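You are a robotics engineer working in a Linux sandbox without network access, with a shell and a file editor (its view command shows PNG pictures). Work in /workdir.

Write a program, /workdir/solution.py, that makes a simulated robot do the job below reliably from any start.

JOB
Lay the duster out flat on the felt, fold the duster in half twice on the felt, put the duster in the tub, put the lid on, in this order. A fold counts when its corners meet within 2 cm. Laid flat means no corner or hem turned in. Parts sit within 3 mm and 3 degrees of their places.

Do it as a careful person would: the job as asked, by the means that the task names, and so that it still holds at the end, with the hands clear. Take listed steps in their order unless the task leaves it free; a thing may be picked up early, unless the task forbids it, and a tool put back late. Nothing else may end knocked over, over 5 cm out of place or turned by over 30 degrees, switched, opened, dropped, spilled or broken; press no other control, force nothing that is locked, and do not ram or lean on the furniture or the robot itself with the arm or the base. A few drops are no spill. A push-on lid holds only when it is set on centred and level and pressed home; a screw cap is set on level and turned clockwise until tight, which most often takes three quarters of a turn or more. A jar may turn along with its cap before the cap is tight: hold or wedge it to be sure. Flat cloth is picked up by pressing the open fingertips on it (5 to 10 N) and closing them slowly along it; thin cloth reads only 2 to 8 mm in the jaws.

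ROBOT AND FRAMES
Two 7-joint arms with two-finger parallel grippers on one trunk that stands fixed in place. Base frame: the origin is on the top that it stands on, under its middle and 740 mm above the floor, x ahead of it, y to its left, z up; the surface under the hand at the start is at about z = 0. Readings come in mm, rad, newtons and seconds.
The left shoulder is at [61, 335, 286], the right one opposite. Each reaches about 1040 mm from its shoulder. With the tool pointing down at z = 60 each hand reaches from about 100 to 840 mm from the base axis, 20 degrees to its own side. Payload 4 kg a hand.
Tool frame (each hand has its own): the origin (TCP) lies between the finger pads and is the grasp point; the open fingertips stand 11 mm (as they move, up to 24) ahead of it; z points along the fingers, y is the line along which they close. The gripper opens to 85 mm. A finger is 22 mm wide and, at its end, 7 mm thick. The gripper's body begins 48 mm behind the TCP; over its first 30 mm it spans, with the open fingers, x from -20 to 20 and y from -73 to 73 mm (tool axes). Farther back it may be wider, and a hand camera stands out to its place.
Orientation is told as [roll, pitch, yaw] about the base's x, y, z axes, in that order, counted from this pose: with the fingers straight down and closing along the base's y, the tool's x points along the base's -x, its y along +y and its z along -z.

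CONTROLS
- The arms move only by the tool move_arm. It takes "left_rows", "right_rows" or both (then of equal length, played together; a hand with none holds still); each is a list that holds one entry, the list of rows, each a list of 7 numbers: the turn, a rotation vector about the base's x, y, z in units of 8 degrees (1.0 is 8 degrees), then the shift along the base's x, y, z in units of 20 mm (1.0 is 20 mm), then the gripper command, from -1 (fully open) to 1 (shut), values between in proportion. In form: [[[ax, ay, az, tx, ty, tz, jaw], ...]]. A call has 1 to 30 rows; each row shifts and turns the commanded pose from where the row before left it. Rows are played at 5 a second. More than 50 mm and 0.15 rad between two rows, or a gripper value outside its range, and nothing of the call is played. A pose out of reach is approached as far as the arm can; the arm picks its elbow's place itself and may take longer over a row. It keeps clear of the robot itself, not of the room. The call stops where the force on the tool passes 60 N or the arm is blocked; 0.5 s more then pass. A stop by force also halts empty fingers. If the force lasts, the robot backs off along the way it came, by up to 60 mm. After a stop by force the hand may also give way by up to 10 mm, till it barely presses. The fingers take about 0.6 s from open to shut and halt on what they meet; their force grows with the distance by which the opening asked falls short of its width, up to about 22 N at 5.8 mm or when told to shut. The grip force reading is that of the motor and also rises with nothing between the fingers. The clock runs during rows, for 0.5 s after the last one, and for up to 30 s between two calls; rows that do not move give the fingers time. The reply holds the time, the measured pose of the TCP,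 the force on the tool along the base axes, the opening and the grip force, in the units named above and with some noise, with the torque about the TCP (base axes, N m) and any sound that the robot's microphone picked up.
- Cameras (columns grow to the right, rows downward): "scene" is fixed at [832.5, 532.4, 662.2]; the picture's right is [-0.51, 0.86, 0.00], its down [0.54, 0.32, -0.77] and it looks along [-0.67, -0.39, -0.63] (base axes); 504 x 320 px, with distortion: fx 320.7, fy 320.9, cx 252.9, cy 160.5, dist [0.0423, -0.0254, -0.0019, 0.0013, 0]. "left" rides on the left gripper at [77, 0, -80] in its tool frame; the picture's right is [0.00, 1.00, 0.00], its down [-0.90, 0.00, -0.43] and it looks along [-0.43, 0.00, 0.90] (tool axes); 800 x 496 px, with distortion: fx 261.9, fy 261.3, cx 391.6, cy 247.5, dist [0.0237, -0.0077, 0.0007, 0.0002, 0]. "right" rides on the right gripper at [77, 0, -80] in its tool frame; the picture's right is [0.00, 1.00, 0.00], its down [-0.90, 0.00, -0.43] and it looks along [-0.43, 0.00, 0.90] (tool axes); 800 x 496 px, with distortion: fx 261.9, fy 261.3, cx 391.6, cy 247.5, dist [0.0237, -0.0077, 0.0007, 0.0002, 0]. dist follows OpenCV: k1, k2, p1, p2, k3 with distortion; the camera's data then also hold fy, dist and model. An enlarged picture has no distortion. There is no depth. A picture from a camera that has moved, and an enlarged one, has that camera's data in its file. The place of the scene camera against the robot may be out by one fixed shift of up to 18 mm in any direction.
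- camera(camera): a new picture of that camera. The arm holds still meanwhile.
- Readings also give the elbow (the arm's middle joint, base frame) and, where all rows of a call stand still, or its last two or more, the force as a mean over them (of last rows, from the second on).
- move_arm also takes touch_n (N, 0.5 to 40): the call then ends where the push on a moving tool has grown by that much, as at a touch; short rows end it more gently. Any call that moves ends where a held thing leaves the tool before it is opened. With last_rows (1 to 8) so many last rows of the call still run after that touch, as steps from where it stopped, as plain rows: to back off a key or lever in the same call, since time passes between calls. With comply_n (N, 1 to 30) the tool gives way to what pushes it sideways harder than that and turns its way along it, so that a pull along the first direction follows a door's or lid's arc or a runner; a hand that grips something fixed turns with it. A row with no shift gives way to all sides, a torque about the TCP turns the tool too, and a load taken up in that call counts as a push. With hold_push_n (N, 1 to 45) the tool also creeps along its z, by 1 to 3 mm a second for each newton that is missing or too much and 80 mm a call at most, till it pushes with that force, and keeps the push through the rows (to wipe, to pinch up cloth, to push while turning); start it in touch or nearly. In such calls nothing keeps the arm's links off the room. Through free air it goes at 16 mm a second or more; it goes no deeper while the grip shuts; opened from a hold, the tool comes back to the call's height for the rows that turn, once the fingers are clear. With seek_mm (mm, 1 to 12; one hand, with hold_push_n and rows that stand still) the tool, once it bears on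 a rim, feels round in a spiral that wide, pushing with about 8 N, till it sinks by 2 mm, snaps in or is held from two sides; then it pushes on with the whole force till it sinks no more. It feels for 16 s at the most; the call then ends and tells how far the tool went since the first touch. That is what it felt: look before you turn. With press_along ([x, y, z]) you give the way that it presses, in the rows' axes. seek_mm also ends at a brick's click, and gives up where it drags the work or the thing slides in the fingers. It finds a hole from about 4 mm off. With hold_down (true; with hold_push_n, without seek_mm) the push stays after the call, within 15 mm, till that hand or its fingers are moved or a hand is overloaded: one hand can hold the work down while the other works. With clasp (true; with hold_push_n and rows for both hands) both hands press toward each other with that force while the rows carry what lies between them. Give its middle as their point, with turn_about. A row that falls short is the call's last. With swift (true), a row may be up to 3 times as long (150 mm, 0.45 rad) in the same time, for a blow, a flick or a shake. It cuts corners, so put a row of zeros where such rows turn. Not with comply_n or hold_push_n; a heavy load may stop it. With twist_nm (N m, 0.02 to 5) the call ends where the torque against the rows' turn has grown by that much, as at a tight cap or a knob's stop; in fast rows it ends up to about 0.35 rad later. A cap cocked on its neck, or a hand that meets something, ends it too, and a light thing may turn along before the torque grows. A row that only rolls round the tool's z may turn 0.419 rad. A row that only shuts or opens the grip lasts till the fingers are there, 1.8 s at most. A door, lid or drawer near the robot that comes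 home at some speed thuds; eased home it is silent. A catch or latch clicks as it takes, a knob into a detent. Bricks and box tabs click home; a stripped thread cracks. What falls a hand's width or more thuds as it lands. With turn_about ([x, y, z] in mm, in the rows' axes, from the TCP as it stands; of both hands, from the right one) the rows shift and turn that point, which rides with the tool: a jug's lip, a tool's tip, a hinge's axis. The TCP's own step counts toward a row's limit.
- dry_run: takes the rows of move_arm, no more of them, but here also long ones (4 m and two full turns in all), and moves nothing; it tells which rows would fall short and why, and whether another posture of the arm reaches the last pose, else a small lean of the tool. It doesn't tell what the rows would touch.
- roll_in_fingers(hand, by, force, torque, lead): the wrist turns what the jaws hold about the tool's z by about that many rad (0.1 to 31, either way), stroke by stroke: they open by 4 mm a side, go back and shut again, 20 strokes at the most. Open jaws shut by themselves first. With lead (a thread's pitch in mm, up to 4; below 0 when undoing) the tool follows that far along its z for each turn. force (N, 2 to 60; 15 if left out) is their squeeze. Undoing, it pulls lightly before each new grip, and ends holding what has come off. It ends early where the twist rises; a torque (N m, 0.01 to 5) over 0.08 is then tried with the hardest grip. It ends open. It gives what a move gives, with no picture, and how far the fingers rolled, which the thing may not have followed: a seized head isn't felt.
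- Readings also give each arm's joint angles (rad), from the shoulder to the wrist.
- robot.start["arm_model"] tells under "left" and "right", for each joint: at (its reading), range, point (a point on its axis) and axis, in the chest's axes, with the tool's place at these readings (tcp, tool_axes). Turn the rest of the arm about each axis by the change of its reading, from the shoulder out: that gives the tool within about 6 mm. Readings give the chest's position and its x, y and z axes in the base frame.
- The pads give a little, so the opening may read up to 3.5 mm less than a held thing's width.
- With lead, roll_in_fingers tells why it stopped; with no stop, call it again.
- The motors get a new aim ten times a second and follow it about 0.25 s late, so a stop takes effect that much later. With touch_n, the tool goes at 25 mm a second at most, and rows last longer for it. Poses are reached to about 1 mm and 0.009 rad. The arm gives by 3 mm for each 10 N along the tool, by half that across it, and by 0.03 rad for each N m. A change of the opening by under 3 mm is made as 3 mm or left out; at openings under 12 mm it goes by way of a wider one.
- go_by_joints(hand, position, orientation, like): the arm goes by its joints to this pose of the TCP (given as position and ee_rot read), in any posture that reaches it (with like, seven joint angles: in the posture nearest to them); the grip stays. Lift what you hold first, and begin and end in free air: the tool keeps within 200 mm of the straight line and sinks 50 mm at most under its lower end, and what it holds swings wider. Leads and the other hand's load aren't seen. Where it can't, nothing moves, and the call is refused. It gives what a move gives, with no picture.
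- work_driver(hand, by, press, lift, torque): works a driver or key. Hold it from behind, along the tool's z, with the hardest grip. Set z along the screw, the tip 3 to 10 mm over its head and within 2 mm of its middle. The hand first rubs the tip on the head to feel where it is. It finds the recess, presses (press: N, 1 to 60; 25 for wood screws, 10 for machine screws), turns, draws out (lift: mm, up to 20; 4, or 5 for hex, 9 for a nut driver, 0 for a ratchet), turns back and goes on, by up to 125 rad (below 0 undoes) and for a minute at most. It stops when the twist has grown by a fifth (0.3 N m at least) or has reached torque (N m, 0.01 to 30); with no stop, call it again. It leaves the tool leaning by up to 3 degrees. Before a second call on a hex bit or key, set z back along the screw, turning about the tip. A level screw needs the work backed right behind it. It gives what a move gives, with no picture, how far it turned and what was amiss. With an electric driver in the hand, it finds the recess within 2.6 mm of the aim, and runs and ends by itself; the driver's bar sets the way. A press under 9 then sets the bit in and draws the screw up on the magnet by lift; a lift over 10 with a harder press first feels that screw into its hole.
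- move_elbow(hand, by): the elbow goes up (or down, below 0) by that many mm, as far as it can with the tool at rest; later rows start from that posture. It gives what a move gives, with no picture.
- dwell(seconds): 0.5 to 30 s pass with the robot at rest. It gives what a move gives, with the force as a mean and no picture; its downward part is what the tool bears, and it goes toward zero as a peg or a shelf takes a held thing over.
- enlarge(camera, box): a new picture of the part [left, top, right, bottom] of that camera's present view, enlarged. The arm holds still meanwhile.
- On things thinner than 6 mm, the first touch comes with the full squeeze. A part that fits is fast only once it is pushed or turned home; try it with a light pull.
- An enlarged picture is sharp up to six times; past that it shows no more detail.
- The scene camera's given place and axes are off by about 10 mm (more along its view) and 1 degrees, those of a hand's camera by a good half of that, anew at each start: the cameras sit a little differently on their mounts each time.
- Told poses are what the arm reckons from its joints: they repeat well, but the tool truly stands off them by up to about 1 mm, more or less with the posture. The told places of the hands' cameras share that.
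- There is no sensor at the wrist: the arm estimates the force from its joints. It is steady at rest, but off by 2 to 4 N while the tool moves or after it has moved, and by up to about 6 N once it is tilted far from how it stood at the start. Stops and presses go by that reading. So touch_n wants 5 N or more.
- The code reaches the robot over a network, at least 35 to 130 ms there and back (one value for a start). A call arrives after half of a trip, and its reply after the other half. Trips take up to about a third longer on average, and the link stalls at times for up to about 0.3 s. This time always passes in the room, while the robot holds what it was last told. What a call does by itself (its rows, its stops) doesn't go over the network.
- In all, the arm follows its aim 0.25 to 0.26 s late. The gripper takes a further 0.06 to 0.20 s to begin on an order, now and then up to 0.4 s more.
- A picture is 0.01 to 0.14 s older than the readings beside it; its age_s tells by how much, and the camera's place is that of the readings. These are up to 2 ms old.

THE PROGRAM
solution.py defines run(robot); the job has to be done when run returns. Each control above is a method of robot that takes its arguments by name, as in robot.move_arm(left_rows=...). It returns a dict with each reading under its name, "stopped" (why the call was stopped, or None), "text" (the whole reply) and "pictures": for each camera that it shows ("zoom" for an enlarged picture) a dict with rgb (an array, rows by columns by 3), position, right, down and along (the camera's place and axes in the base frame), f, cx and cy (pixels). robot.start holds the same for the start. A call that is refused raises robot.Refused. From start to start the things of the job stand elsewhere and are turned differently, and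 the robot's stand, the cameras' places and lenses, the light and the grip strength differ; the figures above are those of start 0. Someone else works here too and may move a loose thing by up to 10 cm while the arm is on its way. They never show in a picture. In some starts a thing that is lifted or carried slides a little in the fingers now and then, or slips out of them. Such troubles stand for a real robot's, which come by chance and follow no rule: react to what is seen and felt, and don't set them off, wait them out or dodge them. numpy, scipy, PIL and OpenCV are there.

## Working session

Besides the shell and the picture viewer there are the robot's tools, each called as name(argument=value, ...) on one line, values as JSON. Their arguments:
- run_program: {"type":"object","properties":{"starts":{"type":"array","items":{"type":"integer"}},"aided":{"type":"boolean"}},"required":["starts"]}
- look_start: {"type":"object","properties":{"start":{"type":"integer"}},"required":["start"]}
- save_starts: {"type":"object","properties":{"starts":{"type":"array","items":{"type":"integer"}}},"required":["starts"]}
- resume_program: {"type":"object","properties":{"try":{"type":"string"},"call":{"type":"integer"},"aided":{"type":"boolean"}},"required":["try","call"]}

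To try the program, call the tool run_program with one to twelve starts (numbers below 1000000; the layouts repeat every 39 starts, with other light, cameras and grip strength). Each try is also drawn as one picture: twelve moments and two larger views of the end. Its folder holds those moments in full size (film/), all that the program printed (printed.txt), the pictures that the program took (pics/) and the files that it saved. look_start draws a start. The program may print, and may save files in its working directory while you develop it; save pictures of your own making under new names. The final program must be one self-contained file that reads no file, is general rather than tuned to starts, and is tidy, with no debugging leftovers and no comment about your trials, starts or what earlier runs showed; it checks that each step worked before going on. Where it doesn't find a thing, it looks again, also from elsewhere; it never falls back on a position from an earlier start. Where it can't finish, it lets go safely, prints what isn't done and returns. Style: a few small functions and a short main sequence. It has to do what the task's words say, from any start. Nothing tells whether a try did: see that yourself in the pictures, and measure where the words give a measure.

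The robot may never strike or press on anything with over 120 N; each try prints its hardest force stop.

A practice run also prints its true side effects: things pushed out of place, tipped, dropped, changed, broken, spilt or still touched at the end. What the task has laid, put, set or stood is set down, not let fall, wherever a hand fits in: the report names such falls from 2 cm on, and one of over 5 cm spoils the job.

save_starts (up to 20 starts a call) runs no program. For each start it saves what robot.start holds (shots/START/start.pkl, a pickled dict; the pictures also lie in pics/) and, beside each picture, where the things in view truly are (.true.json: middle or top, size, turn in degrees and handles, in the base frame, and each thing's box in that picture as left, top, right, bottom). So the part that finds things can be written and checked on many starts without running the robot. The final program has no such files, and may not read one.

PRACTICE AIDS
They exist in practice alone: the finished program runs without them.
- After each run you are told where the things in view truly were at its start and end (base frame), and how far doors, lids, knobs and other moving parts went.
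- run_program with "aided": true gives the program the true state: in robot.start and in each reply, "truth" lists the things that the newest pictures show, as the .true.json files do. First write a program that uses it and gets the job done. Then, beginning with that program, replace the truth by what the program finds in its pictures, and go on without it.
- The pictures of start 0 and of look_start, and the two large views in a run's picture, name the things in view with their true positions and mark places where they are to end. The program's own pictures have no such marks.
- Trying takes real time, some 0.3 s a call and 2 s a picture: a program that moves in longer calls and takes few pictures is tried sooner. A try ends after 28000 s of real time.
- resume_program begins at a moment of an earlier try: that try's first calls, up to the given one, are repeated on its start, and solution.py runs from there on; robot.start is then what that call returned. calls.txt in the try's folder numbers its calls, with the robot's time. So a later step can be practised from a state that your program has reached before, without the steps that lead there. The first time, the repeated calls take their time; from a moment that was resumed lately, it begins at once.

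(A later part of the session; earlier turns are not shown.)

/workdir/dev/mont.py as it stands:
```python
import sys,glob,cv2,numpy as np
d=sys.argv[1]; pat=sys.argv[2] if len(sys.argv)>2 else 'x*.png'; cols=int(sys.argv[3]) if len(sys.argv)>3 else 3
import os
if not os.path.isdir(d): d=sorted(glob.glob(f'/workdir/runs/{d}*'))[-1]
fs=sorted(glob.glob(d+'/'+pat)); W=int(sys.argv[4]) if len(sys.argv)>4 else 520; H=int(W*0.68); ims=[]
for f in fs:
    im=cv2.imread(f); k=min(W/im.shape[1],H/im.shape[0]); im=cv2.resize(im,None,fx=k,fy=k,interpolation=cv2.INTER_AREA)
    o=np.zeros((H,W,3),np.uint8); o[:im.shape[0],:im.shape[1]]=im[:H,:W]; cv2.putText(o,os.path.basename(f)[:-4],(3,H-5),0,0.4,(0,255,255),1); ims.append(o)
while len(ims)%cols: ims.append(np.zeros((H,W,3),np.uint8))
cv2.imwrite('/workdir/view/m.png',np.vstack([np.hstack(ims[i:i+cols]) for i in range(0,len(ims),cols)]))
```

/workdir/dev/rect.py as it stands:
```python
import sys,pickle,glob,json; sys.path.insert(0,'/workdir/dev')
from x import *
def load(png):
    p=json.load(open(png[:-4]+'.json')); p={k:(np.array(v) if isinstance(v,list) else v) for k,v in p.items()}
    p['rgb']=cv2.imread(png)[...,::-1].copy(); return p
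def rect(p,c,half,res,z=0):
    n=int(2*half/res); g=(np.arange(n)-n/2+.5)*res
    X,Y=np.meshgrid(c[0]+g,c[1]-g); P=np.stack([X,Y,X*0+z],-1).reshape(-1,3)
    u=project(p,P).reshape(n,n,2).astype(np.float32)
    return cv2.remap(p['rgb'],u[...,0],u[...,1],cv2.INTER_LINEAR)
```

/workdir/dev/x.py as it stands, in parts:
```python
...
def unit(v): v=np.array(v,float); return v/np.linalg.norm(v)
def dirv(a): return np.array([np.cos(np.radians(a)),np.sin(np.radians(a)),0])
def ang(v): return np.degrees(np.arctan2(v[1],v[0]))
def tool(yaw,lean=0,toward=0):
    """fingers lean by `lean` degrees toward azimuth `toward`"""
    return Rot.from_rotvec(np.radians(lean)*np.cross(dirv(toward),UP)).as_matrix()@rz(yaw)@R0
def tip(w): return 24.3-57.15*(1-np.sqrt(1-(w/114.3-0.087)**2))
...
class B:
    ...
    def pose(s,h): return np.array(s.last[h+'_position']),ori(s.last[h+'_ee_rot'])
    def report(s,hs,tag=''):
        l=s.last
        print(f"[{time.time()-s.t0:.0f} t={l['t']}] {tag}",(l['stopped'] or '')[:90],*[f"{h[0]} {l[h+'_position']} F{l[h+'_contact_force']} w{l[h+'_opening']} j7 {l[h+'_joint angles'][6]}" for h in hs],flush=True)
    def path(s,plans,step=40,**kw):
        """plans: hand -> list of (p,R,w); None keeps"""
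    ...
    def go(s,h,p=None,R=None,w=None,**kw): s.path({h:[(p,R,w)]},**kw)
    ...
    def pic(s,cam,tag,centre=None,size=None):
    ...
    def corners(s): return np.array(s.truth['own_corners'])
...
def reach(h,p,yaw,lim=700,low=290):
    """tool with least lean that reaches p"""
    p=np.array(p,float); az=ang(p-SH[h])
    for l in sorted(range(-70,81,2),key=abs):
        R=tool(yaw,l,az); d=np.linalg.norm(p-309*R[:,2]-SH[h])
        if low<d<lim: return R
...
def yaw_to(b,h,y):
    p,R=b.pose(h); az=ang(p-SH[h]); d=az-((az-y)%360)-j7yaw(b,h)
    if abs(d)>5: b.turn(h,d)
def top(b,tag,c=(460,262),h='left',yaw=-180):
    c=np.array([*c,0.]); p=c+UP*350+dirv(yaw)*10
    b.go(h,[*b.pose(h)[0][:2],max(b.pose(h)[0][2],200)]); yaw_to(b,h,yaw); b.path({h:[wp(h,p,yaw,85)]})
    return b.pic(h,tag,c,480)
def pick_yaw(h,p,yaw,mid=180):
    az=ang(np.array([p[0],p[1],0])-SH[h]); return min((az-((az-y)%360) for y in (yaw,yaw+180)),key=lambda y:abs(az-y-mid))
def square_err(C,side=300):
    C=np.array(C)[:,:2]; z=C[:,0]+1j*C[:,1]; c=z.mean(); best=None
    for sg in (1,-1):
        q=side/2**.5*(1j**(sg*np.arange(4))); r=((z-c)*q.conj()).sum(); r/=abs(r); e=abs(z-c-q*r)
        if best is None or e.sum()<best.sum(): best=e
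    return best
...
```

View /workdir/view/m.png

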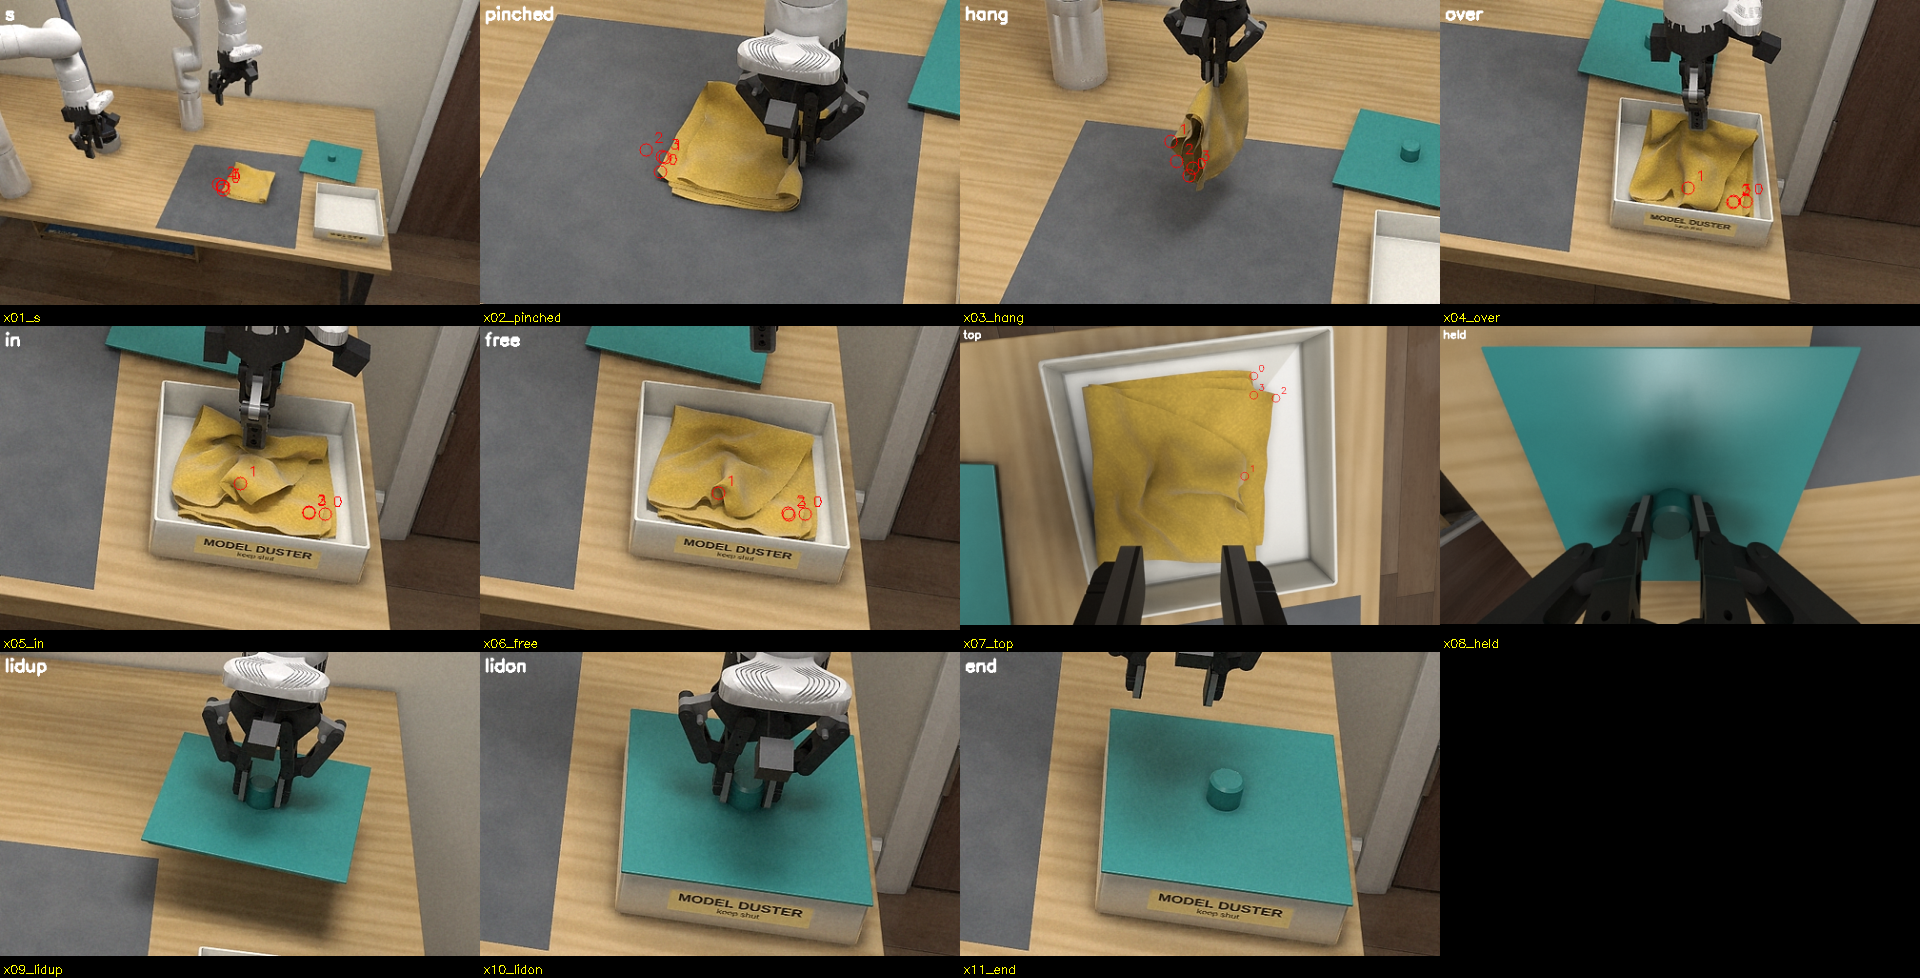

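```bash
cd /workdir; cat >> dev/x.py <<'E'
def slide(b,shift,w,force=6,pre=3,post=2,dw=4.5):
    """close/open while each hand shifts by shift[h]"""
    hs=list(shift); n=int(max(1,max(abs(b.w[h]-w) for h in hs)//dw)); rows={}
    for h in hs:
        ws=np.linspace(b.w[h],w,n+1)[1:]; z=lambda i,x:[0,0,0,0.006*(-1)**i,0,0,1-2*x/85]
        rows[h+'_rows']=[[z(i,b.w[h]) for i in range(pre)]+[[0,0,0,*(np.array(shift[h])/20/n+[1e-3,0,0]),1-2*x/85] for x in ws]+[z(i,w) for i in range(post)]]; b.w[h]=w
    b.last=b.r.move_arm(**rows,**({'hold_push_n':force} if force else {})); b.report(hs,'slide')
E
cat > solution.py <<'E'
import sys; sys.path.insert(0,'/workdir/dev')
from x import *
F=np.array([474,276,0.]); U=dirv(45); V=dirv(135)
def lay(b,A,Bc,sg,inset,tag,w=44,press=True):
    e=unit(A-Bc); n=np.cross(UP,e); n*=np.sign(n@(F-A))
    G={'left':A-e*inset+n*14,'right':Bc+e*inset+n*14}; inw={'left':-e,'right':e}
    Y={h:pick_yaw(h,G[h],ang(e)+90) for h in G}
    b.path({h:[(G[h]+UP*200,None,w)] for h in G})
    for h in G: yaw_to(b,h,Y[h])
    P={h:G[h]+UP*tip(w) for h in G}
    b.path({h:[(P[h]+UP*60,tool(Y[h]),w),(P[h]+UP*20,None,None),(P[h]+UP*3,None,None)] for h in G})
    slide(b,{h:inw[h]*(w/2-2) for h in G},0)
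    b.pic('scene',tag+'pinched',F+[22,-28,0],420)
    P={h:b.pose(h)[0] for h in G}; half=np.linalg.norm(P['left']-P['right'])/2; z0=P['left'][2]
    at=lambda h,v,z:F+U*(-30+half*(1 if h=='left' else -1))+V*v*sg+UP*(z+z0)
    wpt=lambda h,v,z:(at(h,v,z),reach(h,at(h,v,z),Y[h]),None)
    b.path({h:[wpt(h,0,180),wpt(h,-190,320)] for h in G},step=35)
    b.pic('scene',tag+'hang',F+[22,-28,150]-V*sg*190,520)
    b.path({h:[wpt(h,-190,290),wpt(h,-110,255),wpt(h,100,30),wpt(h,140,8),wpt(h,145,2)] for h in G},step=25)
    b.pic('scene',tag+'laid',F+[22,-28,0],420)
    slide(b,{h:U*(1 if h=='left' else -1)*(w/2-2) for h in G},w,5 if press else 0)
    b.path({h:[(b.pose(h)[0]+UP*200,None,None)] for h in G})
    b.pic('scene',tag+'free',F+[22,-28,0],420)
    b.go('right',[330,-100,250])
    top(b,tag+'top',c=F[:2]-20,yaw=-135); print(square_err(b.corners(),290))
def run(robot):
    b=B(robot)
    b.pic('scene','s'); C=b.corners()*[1,1,0]
    lay(b,C[3],C[2],1,55,'a')
    C=b.corners()*[1,1,0]
    lay(b,C[0],C[1],-1,27,'b')
E
```

```text
(no output)
```

resume_program(try="014_start2", call=150, aided=true)

```text
start 2: the program ran to its end; ended at 311 s after 39 calls; force stops 0; side effects: none; picture: runs/019_start2/film.png
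truly, at the start (base frame, mm): duster middle [199.0, 77.0, 17.0], its own corners [[311.0, 62.0, 5.0], [261.0, -10.0, 6.0], [125.0, 131.0, 1.0], [252.0, 153.0, 4.0]], 29% lying open; felt top [474.0, 276.0, 0.0], turned 45.0 degrees; duster tub top [768.0, 477.0, 4.0], turned 46.0 degrees; tub middle [768.0, 477.0, 25.0], turned 46.0 degrees; tub lid middle [545.0, 630.0, 17.0], turned -54.0 degrees
truly, at the end (base frame, mm): duster middle [455.0, 194.0, 5.0], its own corners [[658.0, 185.0, 1.0], [462.0, 26.0, 1.0], [300.0, 170.0, 6.0], [452.0, 374.0, 6.0]], 85% lying open; felt top [474.0, 276.0, 0.0], turned 45.0 degrees; duster tub top [768.0, 477.0, 4.0], turned 46.0 degrees; tub middle [768.0, 477.0, 25.0], turned 46.0 degrees; tub lid middle [545.0, 630.0, 17.0], turned -54.0 degrees
t=270.4]   r [329.7, -100.3, 250.2] F[0.7, 0.1, 0.7] w44.4 j7 0.541
[56 t=271.2]   l [412.9, 417.3, 222.7] F[0.0, -1.4, 1.2] w44.0 j7 1.159
[57 t=273.4]   l [413.1, 416.9, 223.0] F[1.3, 0.0, -0.6] w44.0 j7 0.056
[58 t=275.2]   l [446.1, 248.5, 349.8] F[0.2, 0.0, 0.2] w85.1 j7 -0.44
atop corners [[639.0, 288.0, 1.0], [455.0, 112.0, 1.0], [257.0, 287.0, 1.0], [432.0, 423.0, 1.0]] open 0.79 top 30.0 sides [254.6 264.3 221.6 247.1]
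[12.2 39.5 23.2 59.8]
[64 t=280.0]   l [610.0, 279.7, 200.9] F[0.0, -1.0, 1.8] w44.0 j7 -0.525 r [464.8, 140.2, 199.8] F[0.1, 0.1, 1.2] w44.4 j7 0.927
[66 t=281.8]   l [610.3, 280.0, 201.1] F[-0.2, -0.1, 1.4] w44.4 j7 0.466
[67 t=283.5]   l [610.1, 279.3, 24.7] F[0.0, -1.3, 0.3] w44.4 j7 0.367 r [465.2, 141.5, 24.8] F[-0.4, 0.7, 1.1] w44.4 j7 0.834
[74 t=286.9] slide  l [598.3, 267.3, 25.7] F[2.5, 1.1, 6.3] w2.0 j7 0.326 r [479.7, 154.8, 26.2] F[-1.1, -0.8, 6.1] w8.4 j7 0.908
bpinched corners [[620.0, 264.0, 0.0], [481.0, 136.0, 0.0], [260.0, 284.0, 1.0], [432.0, 423.0, 1.0]] open 0.72 top 26.0 sides [189.  266.  221.1 246.2]
[83 t=291.1]   l [373.8, 445.1, 340.8] F[0.2, -1.3, -0.1] w2.0 j7 1.114 r [260.4, 331.2, 341.9] F[1.1, 0.6, 0.5] w7.9 j7 0.661
bhang corners [[393.0, 438.0, 305.0], [274.0, 336.0, 288.0], [229.0, 313.0, 103.0], [359.0, 471.0, 97.0]] open 0.21 top 336.0 sides [157.7 191.8 204.7 213.3]
[97 t=297.1]   l [612.6, 212.0, 28.5] F[-0.8, -0.4, 1.4] w2.0 j7 0.272 r [496.7, 94.8, 28.1] F[0.3, 0.5, -0.1] w7.9 j7 0.897
blaid corners [[635.0, 209.0, 1.0], [488.0, 91.0, 0.0], [305.0, 177.0, 8.0], [441.0, 395.0, 5.0]] open 0.75 top 29.0 sides [188.5 202.4 257.  268.8]
[105 t=300.8] slide  l [625.9, 226.0, 23.6] F[-2.1, -2.6, 4.8] w43.6 j7 0.311 r [483.0, 80.8, 23.8] F[0.5, 1.8, 5.0] w44.0 j7 0.838
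[108 t=303.2]   l [626.5, 226.2, 221.0] F[0.6, -0.2, 1.6] w43.6 j7 0.407 r [482.1, 80.4, 222.5] F[-0.2, 0.4, 0.0] w44.0 j7 0.972
bfree corners [[658.0, 185.0, 1.0], [462.0, 26.0, 1.0], [300.0, 170.0, 6.0], [452.0, 374.0, 6.0]] open 0.85 top 29.0 sides [252.4 216.8 254.4 279.6]
[110 t=305.2]   r [329.9, -100.7, 249.6] F[1.3, 0.4, 2.3] w44.4 j7 0.597
[111 t=306.8]   l [626.6, 226.3, 222.1] F[0.2, -0.3, 0.9] w43.6 j7 0.408
[112 t=308.8]   l [626.8, 225.9, 222.2] F[-0.7, -2.3, -0.3] w43.6 j7 -0.639
[113 t=310.6]   l [446.5, 249.0, 349.6] F[0.5, 0.2, 2.1] w85.1 j7 -0.768
btop corners [[658.0, 185.0, 1.0], [462.0, 26.0, 1.0], [300.0, 170.0, 6.0], [452.0, 374.0, 6.0]] open 0.85 top 29.0 sides [252.4 216.8 254.4 279.6]
[18.6 44.2 38.7 21.5]
```

```bash
cd /workdir; rm runs/019*/x01_s.png; python dev/mont.py 019 'x*.png' 4 490; cut -c1-230 runs/019*/printed.txt
```

```text
s corners [[676.0, 251.0, 1.0], [460.0, 58.0, 1.0], [266.0, 260.0, 1.0], [474.0, 451.0, 1.0]] open 0.98 top 13.0 sides [289.7 280.1 282.4 284.3]
[4 t=243.8]   l [442.6, 402.2, 200.2] F[0.1, 0.4, 1.6] w44.4 j7 0.604 r [316.2, 285.8, 200.1] F[1.5, 0.1, 0.5] w44.4 j7 0.054
[5 t=245.0]   l [443.6, 402.6, 200.8] F[1.9, -0.4, -0.4] w44.4 j7 1.141
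[6 t=246.4]   r [316.5, 285.5, 200.6] F[1.1, 0.5, 0.3] w44.4 j7 0.803
[7 t=248.1]   l [442.7, 403.8, 25.0] F[0.3, -2.1, 2.8] w44.4 j7 1.292 r [315.5, 287.0, 24.4] F[0.3, 0.2, 0.3] w44.4 j7 0.661
[14 t=251.6] slide  l [429.5, 390.9, 25.6] F[-0.1, 1.8, 7.4] w5.9 j7 1.279 r [330.7, 301.6, 25.5] F[-1.6, -0.5, 7.2] w2.0 j7 0.744
apinched corners [[671.0, 261.0, 1.0], [459.0, 61.0, 1.0], [288.0, 285.0, 1.0], [445.0, 428.0, 1.0]] open 0.87 top 17.0 sides [291.5 281.8 212.4 281. ]
[28 t=256.2]   l [632.7, 167.5, 342.2] F[-0.2, -0.3, -0.7] w2.0 j7 0.644 r [541.1, 73.1, 340.2] F[1.8, 0.0, 0.9] w2.0 j7 1.196
ahang corners [[694.0, 183.0, 69.0], [543.0, 13.0, 77.0], [516.0, 82.0, 282.0], [625.0, 168.0, 283.0]] open 0.21 top 330.0 sides [227.5 218.  138.8 225.3]
[42 t=261.4]   l [398.6, 403.1, 28.9] F[2.3, -3.0, 4.1] w2.0 j7 1.316 r [302.1, 309.2, 27.3] F[0.7, 0.4, 0.8] w2.0 j7 0.688
alaid corners [[639.0, 288.0, 1.0], [455.0, 112.0, 1.0], [279.0, 312.0, 1.0], [418.0, 400.0, 0.0]] open 0.72 top 30.0 sides [254.6 266.4 164.5 247.8]
[49 t=265.1] slide  l [411.8, 417.6, 23.5] F[-2.7, -4.1, 4.6] w44.9 j7 1.335 r [289.4, 295.6, 23.3] F[0.7, 1.0, 3.8] w44.9 j7 0.613
[52 t=267.5]   l [413.0, 417.1, 222.6] F[-0.1, -1.4, 1.1] w44.0 j7 1.159 r [288.6, 294.8, 221.3] F[-1.0, -0.5, 1.2] w44.4 j7 0.789
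afree corners [[639.0, 288.0, 1.0], [455.0, 112.0, 1.0], [257.0, 287.0, 1.0], [432.0, 423.0, 1.0]] open 0.79 top 30.0 sides [254.6 264.3 221.6 247.1]
[55 t=270.4]   r [329.7, -100.3, 250.2] F[0.7, 0.1, 0.7] w44.4 j7 0.541
[56 t=271.2]   l [412.9, 417.3, 222.7] F[0.0, -1.4, 1.2] w44.0 j7 1.159
[57 t=273.4]   l [413.1, 416.9, 223.0] F[1.3, 0.0, -0.6] w44.0 j7 0.056
[58 t=275.2]   l [446.1, 248.5, 349.8] F[0.2, 0.0, 0.2] w85.1 j7 -0.44
atop corners [[639.0, 288.0, 1.0], [455.0, 112.0, 1.0], [257.0, 287.0, 1.0], [432.0, 423.0, 1.0]] open 0.79 top 30.0 sides [254.6 264.3 221.6 247.1]
[12.2 39.5 23.2 59.8]
[64 t=280.0]   l [610.0, 279.7, 200.9] F[0.0, -1.0, 1.8] w44.0 j7 -0.525 r [464.8, 140.2, 199.8] F[0.1, 0.1, 1.2] w44.4 j7 0.927
[66 t=281.8]   l [610.3, 280.0, 201.1] F[-0.2, -0.1, 1.4] w44.4 j7 0.466
[67 t=283.5]   l [610.1, 279.3, 24.7] F[0.0, -1.3, 0.3] w44.4 j7 0.367 r [465.2, 141.5, 24.8] F[-0.4, 0.7, 1.1] w44.4 j7 0.834
[74 t=286.9] slide  l [598.3, 267.3, 25.7] F[2.5, 1.1, 6.3] w2.0 j7 0.326 r [479.7, 154.8, 26.2] F[-1.1, -0.8, 6.1] w8.4 j7 0.908
bpinched corners [[620.0, 264.0, 0.0], [481.0, 136.0, 0.0], [260.0, 284.0, 1.0], [432.0, 423.0, 1.0]] open 0.72 top 26.0 sides [189.  266.  221.1 246.2]
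[83 t=291.1]   l [373.8, 445.1, 340.8] F[0.2, -1.3, -0.1] w2.0 j7 1.114 r [260.4, 331.2, 341.9] F[1.1, 0.6, 0.5] w7.9 j7 0.661
bhang corners [[393.0, 438.0, 305.0], [274.0, 336.0, 288.0], [229.0, 313.0, 103.0], [359.0, 471.0, 97.0]] open 0.21 top 336.0 sides [157.7 191.8 204.7 213.3]
[97 t=297.1]   l [612.6, 212.0, 28.5] F[-0.8, -0.4, 1.4] w2.0 j7 0.272 r [496.7, 94.8, 28.1] F[0.3, 0.5, -0.1] w7.9 j7 0.897
blaid corners [[635.0, 209.0, 1.0], [488.0, 91.0, 0.0], [305.0, 177.0, 8.0], [441.0, 395.0, 5.0]] open 0.75 top 29.0 sides [188.5 202.4 257.  268.8]
[105 t=300.8] slide  l [625.9, 226.0, 23.6] F[-2.1, -2.6, 4.8] w43.6 j7 0.311 r [483.0, 80.8, 23.8] F[0.5, 1.8, 5.0] w44.0 j7 0.838
[108 t=303.2]   l [626.5, 226.2, 221.0] F[0.6, -0.2, 1.6] w43.6 j7 0.407 r [482.1, 80.4, 222.5] F[-0.2, 0.4, 0.0] w44.0 j7 0.972
bfree corners [[658.0, 185.0, 1.0], [462.0, 26.0, 1.0], [300.0, 170.0, 6.0], [452.0, 374.0, 6.0]] open 0.85 top 29.0 sides [252.4 216.8 254.4 279.6]
[110 t=305.2]   r [329.9, -100.7, 249.6] F[1.3, 0.4, 2.3] w44.4 j7 0.597
[111 t=306.8]   l [626.6, 226.3, 222.1] F[0.2, -0.3, 0.9] w43.6 j7 0.408
[112 t=308.8]   l [626.8, 225.9, 222.2] F[-0.7, -2.3, -0.3] w43.6 j7 -0.639
[113 t=310.6]   l [446.5, 249.0, 349.6] F[0.5, 0.2, 2.1] w85.1 j7 -0.768
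btop corners [[658.0, 185.0, 1.0], [462.0, 26.0, 1.0], [300.0, 170.0, 6.0], [452.0, 374.0, 6.0]] open 0.85 top 29.0 sides [252.4 216.8 254.4 279.6]
[18.6 44.2 38.7 21.5]
```

View /workdir/view/m.png

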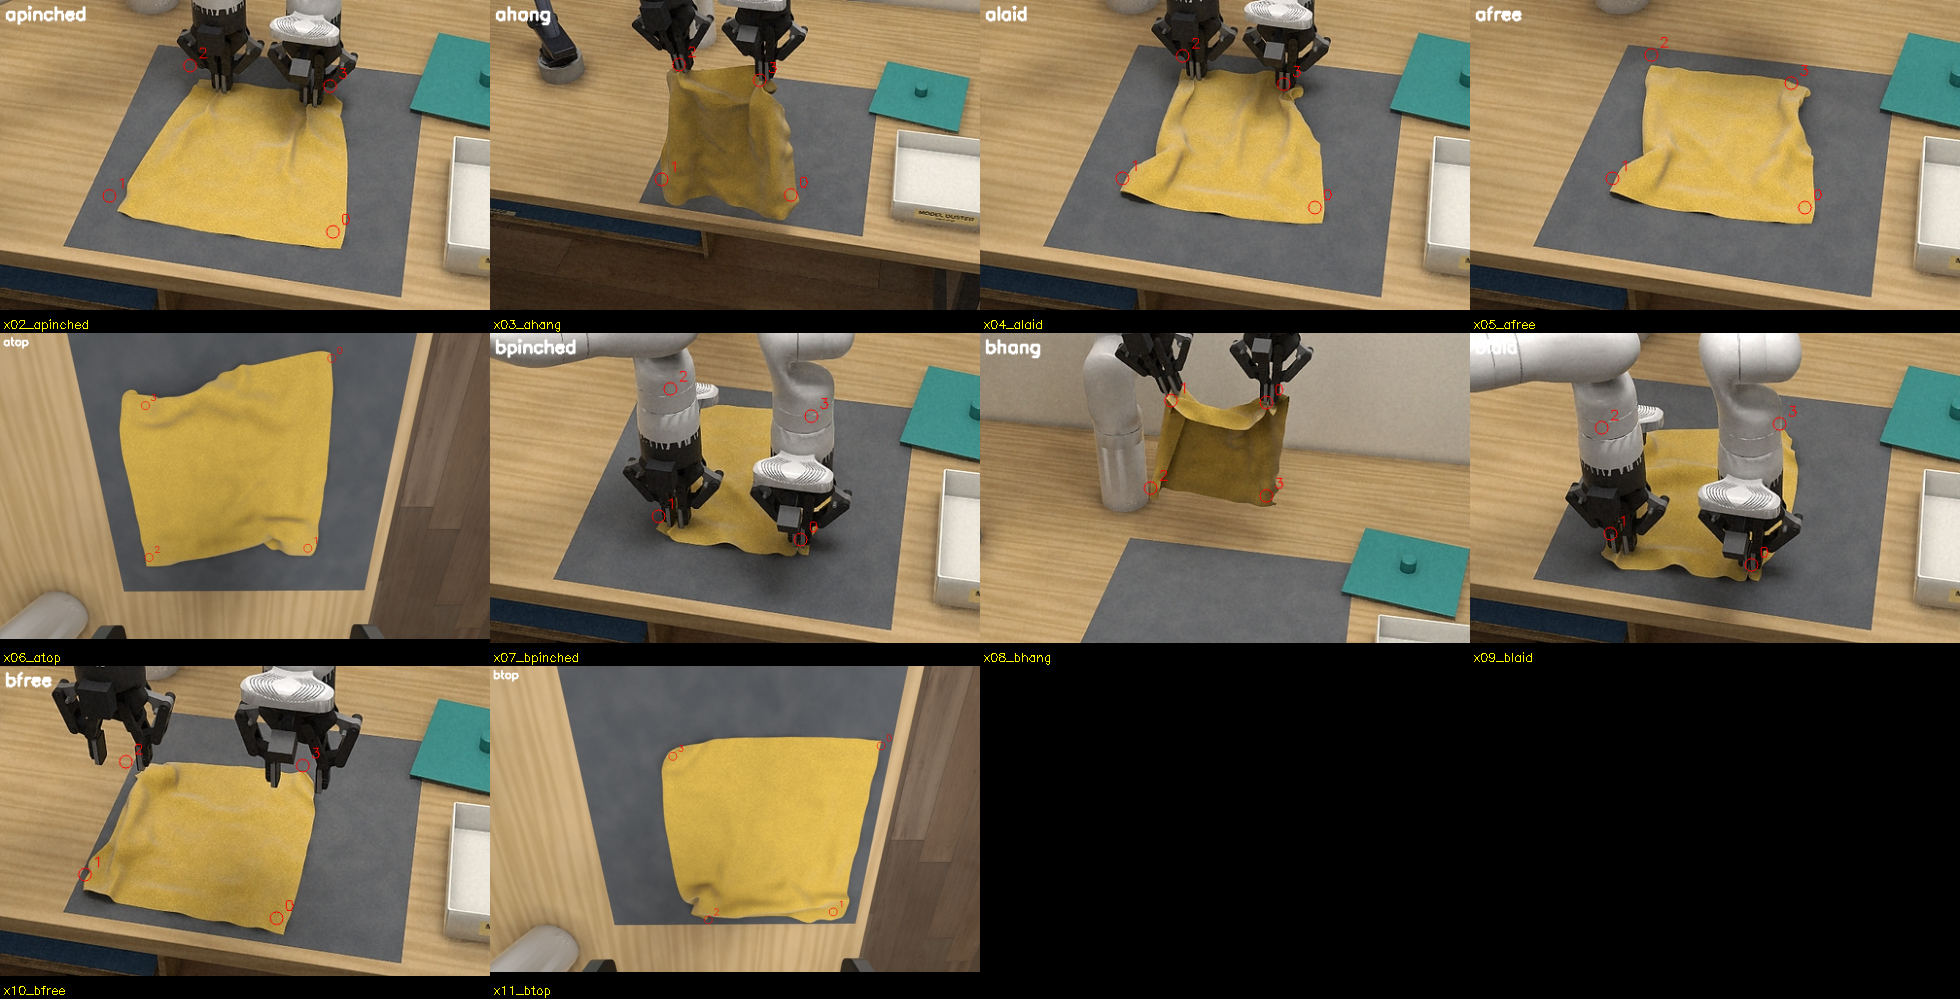

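```bash
cd /workdir; cat > solution.py <<'E'
import sys; sys.path.insert(0,'/workdir/dev')
from x import *
F=np.array([474,276,0.]); U=dirv(45); V=dirv(135)
def lay(b,A,Bc,sg,tag,w=38,foot=8,k=45):
    e=unit(A-Bc); n=np.cross(UP,e); n*=np.sign(n@(F-A))
    inw={'left':-e,'right':e}; D={h:unit(inw[h]+n) for h in inw}; K={'left':A,'right':Bc}
    X={h:inw[h]*np.sin(np.radians(k))+n*np.cos(np.radians(k)) for h in inw}
    G={h:K[h]+D[h]*(foot+w/2) if k else K[h]+n*(foot+w/2)+inw[h]*13 for h in inw}
    Y={h:pick_yaw(h,G[h],ang(X[h])+90) for h in G}
    b.path({h:[(G[h]+UP*200,None,w)] for h in G})
    for h in G: yaw_to(b,h,Y[h])
    P={h:G[h]+UP*tip(w) for h in G}
    b.path({h:[(P[h]+UP*60,tool(Y[h]),w),(P[h]+UP*20,None,None),(P[h]+UP*3,None,None)] for h in G})
    slide(b,{h:X[h]*(w/2-2) for h in G},0)
    b.pic('scene',tag+'pinched',F+[22,-28,0],420)
    P={h:b.pose(h)[0] for h in G}; half=np.linalg.norm(P['left']-P['right'])/2+3; z0=P['left'][2]
    at=lambda h,v,z:F+U*(-30+half*(1 if h=='left' else -1))+V*v*sg+UP*(z+z0)
    wpt=lambda h,v,z:(at(h,v,z),reach(h,at(h,v,z),Y[h]),None)
    b.path({h:[wpt(h,0,180),wpt(h,-190,320)] for h in G},step=35)
    b.pic('scene',tag+'hang',F+[22,-28,150]-V*sg*190,520)
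    b.path({h:[wpt(h,-190,280),wpt(h,-110,245),wpt(h,100,30),wpt(h,125,14),wpt(h,115,2)] for h in G},step=25)
    b.pic('scene',tag+'laid',F+[22,-28,0],420)
    slide(b,{h:-X[h]*(w/2+6) for h in G},w+6,5)
    b.path({h:[(b.pose(h)[0]+UP*200,None,None)] for h in G})
    b.go('right',[330,-100,250])
    top(b,tag+'top',c=F[:2]-20,yaw=-135); print(square_err(b.corners(),290))
def run(robot):
    b=B(robot)
    b.pic('scene','s'); C=b.corners()*[1,1,0]
    lay(b,C[0],C[1],-1,'a')
    C=b.corners()*[1,1,0]
    lay(b,C[3],C[2],1,'b')
    C=b.corners()*[1,1,0]
    lay(b,C[0],C[1],-1,'c',k=0,w=40,foot=6)
E
```

```text
(no output)
```

resume_program(try="014_start2", call=150, aided=true)

```text
start 2: the program ran to its end; ended at 340 s after 54 calls; force stops 0; side effects: none; picture: runs/020_start2/film.png
truly, at the start (base frame, mm): duster middle [199.0, 77.0, 17.0], its own corners [[311.0, 62.0, 5.0], [261.0, -10.0, 6.0], [125.0, 131.0, 1.0], [252.0, 153.0, 4.0]], 29% lying open; felt top [474.0, 276.0, 0.0], turned 45.0 degrees; duster tub top [768.0, 477.0, 4.0], turned 46.0 degrees; tub middle [768.0, 477.0, 25.0], turned 46.0 degrees; tub lid middle [545.0, 630.0, 17.0], turned -54.0 degrees
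truly, at the end (base frame, mm): duster middle [468.0, 224.0, 3.0], its own corners [[662.0, 244.0, 1.0], [472.0, 42.0, 3.0], [268.0, 211.0, 1.0], [463.0, 422.0, 1.0]], 88% lying open; felt top [474.0, 276.0, 0.0], turned 45.0 degrees; duster tub top [768.0, 477.0, 4.0], turned 46.0 degrees; tub middle [768.0, 477.0, 25.0], turned 46.0 degrees; tub lid middle [545.0, 630.0, 17.0], turned -54.0 degrees
4.4] w44.4 j7 0.742 r [266.3, 254.2, 23.0] F[0.9, 0.9, 3.3] w45.1 j7 -0.112
[116 t=302.1]   l [451.5, 441.4, 222.1] F[1.0, 0.0, -1.3] w44.4 j7 0.476 r [265.1, 253.7, 220.6] F[0.0, -1.5, -0.1] w44.4 j7 0.021
[118 t=304.9]   r [330.4, -99.9, 249.9] F[0.5, 0.6, 1.4] w44.4 j7 0.33
[118 t=305.7]   l [451.6, 441.3, 221.9] F[0.8, 0.0, -1.3] w44.4 j7 0.478
[119 t=306.9]   l [451.6, 441.8, 221.9] F[-0.8, 0.1, -0.1] w44.4 j7 0.068
[120 t=308.8]   l [446.9, 249.1, 349.4] F[-0.5, -1.4, -0.1] w85.1 j7 -0.497
btop corners [[659.0, 274.0, 1.0], [449.0, 67.0, 1.0], [242.0, 265.0, 1.0], [443.0, 474.0, 1.0]] open 0.98 top 14.0 sides [294.9 286.4 290.  294.4]
[5.7 3.6 1.8 1.8]
[125 t=311.7]   l [631.9, 283.2, 199.0] F[0.4, 0.1, 1.3] w40.5 j7 -0.428 r [440.2, 94.3, 199.4] F[0.2, -0.2, 1.6] w40.7 j7 0.298
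[127 t=313.1]   r [440.6, 94.1, 200.7] F[0.8, 0.1, 1.2] w40.5 j7 -0.326
[129 t=314.7]   l [631.8, 283.4, 24.4] F[-2.2, 0.9, 2.6] w40.5 j7 -0.319 r [439.7, 95.1, 24.0] F[0.1, -0.5, 2.3] w40.7 j7 -0.407
[137 t=318.0] slide  l [620.2, 294.6, 25.6] F[0.4, -1.5, 5.8] w2.0 j7 -0.276 r [428.9, 108.3, 25.8] F[0.7, -0.6, 5.9] w5.9 j7 -0.44
cpinched corners [[637.0, 300.0, 0.0], [434.0, 89.0, 0.0], [245.0, 265.0, 1.0], [449.0, 470.0, 1.0]] open 0.89 top 13.0 sides [292.8 258.3 289.2 253.5]
[151 t=323.2]   l [413.5, 487.2, 342.6] F[1.9, -1.8, 0.6] w2.0 j7 -0.239 r [220.1, 291.9, 342.5] F[0.2, 0.1, 2.2] w1.5 j7 -0.691
chang corners [[424.0, 496.0, 310.0], [244.0, 297.0, 303.0], [224.0, 274.0, 71.0], [399.0, 501.0, 70.0]] open 0.14 top 334.0 sides [268.4 234.  286.6 241.4]
[167 t=328.5]   l [630.9, 269.4, 29.3] F[0.4, -1.8, 4.3] w2.0 j7 -0.611 r [438.7, 78.4, 30.7] F[1.4, 1.1, 6.0] w1.5 j7 -0.393
claid corners [[644.0, 276.0, 0.0], [465.0, 74.0, 1.0], [272.0, 207.0, 1.0], [462.0, 424.0, 1.0]] open 0.82 top 22.0 sides [269.9 234.4 288.4 234.6]
[177 t=332.3] slide  l [648.7, 251.4, 22.9] F[-0.5, -0.5, 4.8] w46.4 j7 -0.653 r [455.5, 58.9, 23.5] F[-1.0, 0.5, 4.8] w46.4 j7 -0.349
[180 t=334.7]   l [648.1, 251.2, 220.9] F[0.2, 0.3, 0.0] w45.5 j7 -0.733 r [454.9, 58.2, 219.8] F[0.8, 0.3, -0.2] w45.5 j7 -0.236
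[182 t=337.3]   r [330.5, -99.5, 251.4] F[0.5, 1.4, 0.7] w45.5 j7 -0.087
[183 t=338.2]   l [648.9, 252.1, 220.9] F[-0.7, -0.6, -0.9] w45.5 j7 -0.731
[184 t=340.0]   l [445.9, 248.9, 350.1] F[1.1, -1.9, 0.7] w85.1 j7 -0.897
ctop corners [[662.0, 244.0, 1.0], [472.0, 42.0, 3.0], [268.0, 211.0, 1.0], [463.0, 422.0, 1.0]] open 0.88 top 21.0 sides [277.3 264.9 287.3 267. ]
[ 9.5 17.8 10.  14.8]
```

```bash
cd /workdir; rm runs/020*/x01_s.png; python dev/mont.py 020 'x*.png' 4 490; grep -E "corners|slide|^\[ ?[0-9.]+ +[0-9]" runs/020*/printed.txt | cut -c1-230
```

```text
s corners [[676.0, 251.0, 1.0], [460.0, 58.0, 1.0], [266.0, 260.0, 1.0], [474.0, 451.0, 1.0]] open 0.98 top 13.0 sides [289.7 280.1 282.4 284.3]
[16 t=252.8] slide  l [634.4, 252.8, 25.6] F[2.5, -0.8, 5.7] w1.5 j7 1.208 r [463.8, 101.2, 25.1] F[-0.3, -1.2, 6.7] w2.0 j7 -1.066
apinched corners [[644.0, 250.0, 0.0], [465.0, 92.0, 0.0], [269.0, 260.0, 1.0], [478.0, 451.0, 1.0]] open 0.94 top 23.0 sides [238.8 258.1 283.1 260.7]
ahang corners [[413.0, 463.0, 315.0], [239.0, 309.0, 310.0], [159.0, 308.0, 93.0], [382.0, 474.0, 58.0]] open 0.18 top 341.0 sides [232.4 231.3 280.2 259.1]
alaid corners [[630.0, 246.0, 1.0], [454.0, 82.0, 1.0], [255.0, 224.0, 1.0], [448.0, 432.0, 1.0]] open 0.9 top 23.0 sides [240.6 244.5 283.7 260.2]
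[51 t=265.7] slide  l [642.1, 254.8, 23.3] F[-2.4, -0.8, 4.8] w44.4 j7 1.244 r [450.7, 66.6, 22.9] F[-0.5, 2.5, 4.6] w44.9 j7 -1.061
atop corners [[672.0, 248.0, 1.0], [460.0, 41.0, 1.0], [257.0, 226.0, 1.0], [450.0, 433.0, 1.0]] open 0.97 top 15.0 sides [296.3 274.7 283.  289. ]
[ 7.9 11.9  3.6  9. ]
[79 t=288.0] slide  l [452.5, 390.3, 25.3] F[-0.3, 3.1, 6.4] w2.0 j7 0.644 r [300.2, 228.3, 25.6] F[-1.1, 0.7, 5.6] w1.5 j7 -0.089
bpinched corners [[670.0, 248.0, 1.0], [460.0, 41.0, 1.0], [292.0, 232.0, 0.0], [453.0, 408.0, 1.0]] open 0.93 top 17.0 sides [294.9 254.4 238.5 269.6]
bhang corners [[722.0, 214.0, 76.0], [526.0, 7.0, 76.0], [498.0, 38.0, 306.0], [668.0, 211.0, 298.0]] open 0.16 top 328.0 sides [285.1 233.8 242.7 228.5]
blaid corners [[660.0, 267.0, 1.0], [447.0, 66.0, 1.0], [277.0, 253.0, 1.0], [448.0, 441.0, 1.0]] open 0.94 top 14.0 sides [292.9 252.7 254.1 274.3]
[113 t=300.4] slide  l [451.9, 441.3, 23.2] F[-0.2, -3.1, 4.4] w44.4 j7 0.742 r [266.3, 254.2, 23.0] F[0.9, 0.9, 3.3] w45.1 j7 -0.112
btop corners [[659.0, 274.0, 1.0], [449.0, 67.0, 1.0], [242.0, 265.0, 1.0], [443.0, 474.0, 1.0]] open 0.98 top 14.0 sides [294.9 286.4 290.  294.4]
[5.7 3.6 1.8 1.8]
[137 t=318.0] slide  l [620.2, 294.6, 25.6] F[0.4, -1.5, 5.8] w2.0 j7 -0.276 r [428.9, 108.3, 25.8] F[0.7, -0.6, 5.9] w5.9 j7 -0.44
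cpinched corners [[637.0, 300.0, 0.0], [434.0, 89.0, 0.0], [245.0, 265.0, 1.0], [449.0, 470.0, 1.0]] open 0.89 top 13.0 sides [292.8 258.3 289.2 253.5]
chang corners [[424.0, 496.0, 310.0], [244.0, 297.0, 303.0], [224.0, 274.0, 71.0], [399.0, 501.0, 70.0]] open 0.14 top 334.0 sides [268.4 234.  286.6 241.4]
claid corners [[644.0, 276.0, 0.0], [465.0, 74.0, 1.0], [272.0, 207.0, 1.0], [462.0, 424.0, 1.0]] open 0.82 top 22.0 sides [269.9 234.4 288.4 234.6]
[177 t=332.3] slide  l [648.7, 251.4, 22.9] F[-0.5, -0.5, 4.8] w46.4 j7 -0.653 r [455.5, 58.9, 23.5] F[-1.0, 0.5, 4.8] w46.4 j7 -0.349
ctop corners [[662.0, 244.0, 1.0], [472.0, 42.0, 3.0], [268.0, 211.0, 1.0], [463.0, 422.0, 1.0]] open 0.88 top 21.0 sides [277.3 264.9 287.3 267. ]
[ 9.5 17.8 10.  14.8]
```

View /workdir/view/m.png

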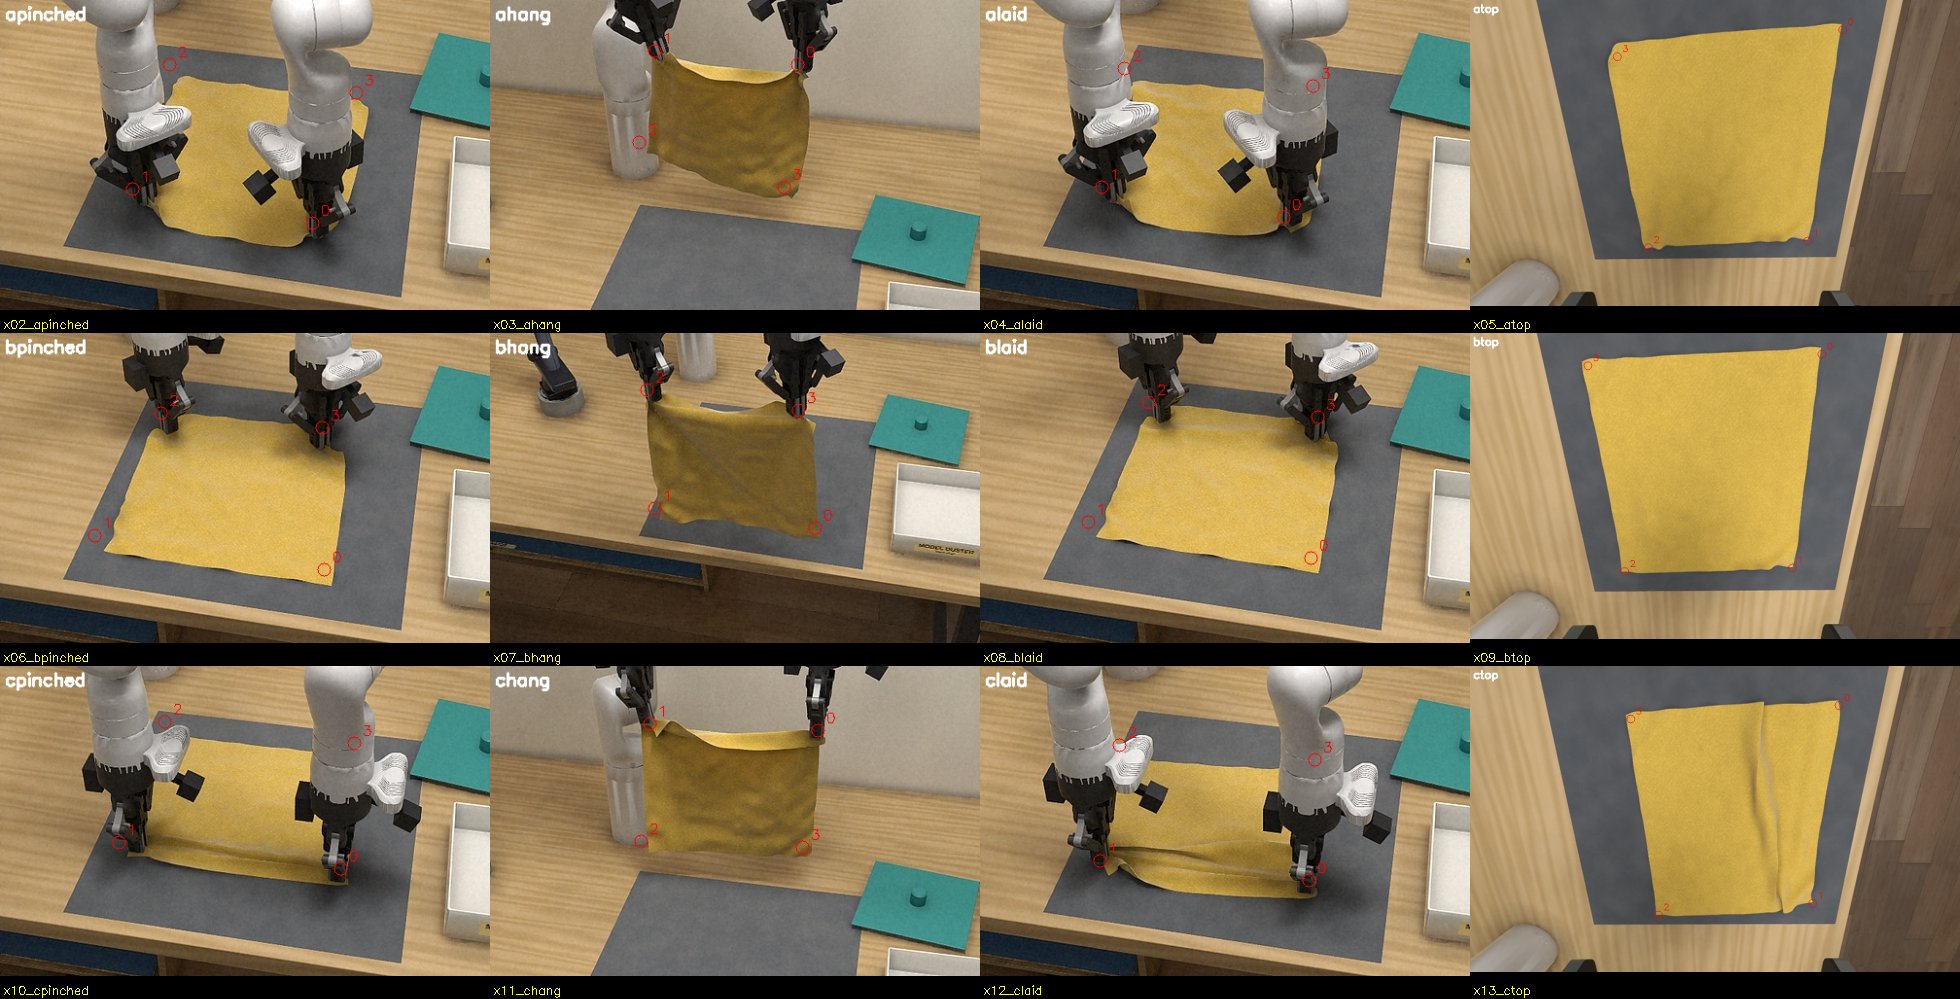

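```bash
cd /workdir; cat runs/014_start2/pics/143_scene.json; echo; cat runs/014_start2/pics/144_zoom.json; echo; cat > /tmp/a.py <<'E'
import sys; sys.path.insert(0,'/workdir/dev')
from rect import *
p,t=pickle.load(open('/workdir/runs/020_start2/x09_btop.pkl','rb'))
im=rect(p,(460,262),330,0.8)
print({k:v for k,v in p.items() if k!='rgb'})
q=load('/workdir/shots/2/pics/000_scene.png'); im2=rect(q,(300,262),825,2)
x=np.log(im.astype(float)+4); b=x[...,2]-x[...,1]; m=(b<-0.35).astype(np.uint8)
cv2.imwrite('/workdir/view/m.png',np.hstack([im[...,::-1],im2[...,::-1]]))
E
python /tmp/a.py
```

```text
{"position": [1292.4, -260.4, 914.4], "right": [0.5665, 0.8241, 0.0], "down": [0.516, -0.3547, -0.7797], "along": [-0.6425, 0.4417, -0.6262], "f": 422.0, "cx": 252.9, "cy": 160.5, "fy": 422.3, "dist": [0.0423, -0.0254, -0.0019, 0.0013, 0], "model": "radial", "age_s": 0.13}
{"position": [1292.4, -260.4, 914.4], "right": [0.5665, 0.8241, 0.0], "down": [0.516, -0.3547, -0.7797], "along": [-0.6425, 0.4417, -0.6262], "f": 3364.1, "cx": 48.1, "cy": 27.9, "age_s": 0.124}
{'position': array([501.1, 303.1, 429.8]), 'right': array([ 0.7, -0.7, -0. ]), 'down': array([-0.6, -0.6,  0.4]), 'along': array([-0.3, -0.3, -0.9]), 'f': 455.4, 'cx': 401.0, 'cy': 385.1, 'age_s': 0.103}
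```

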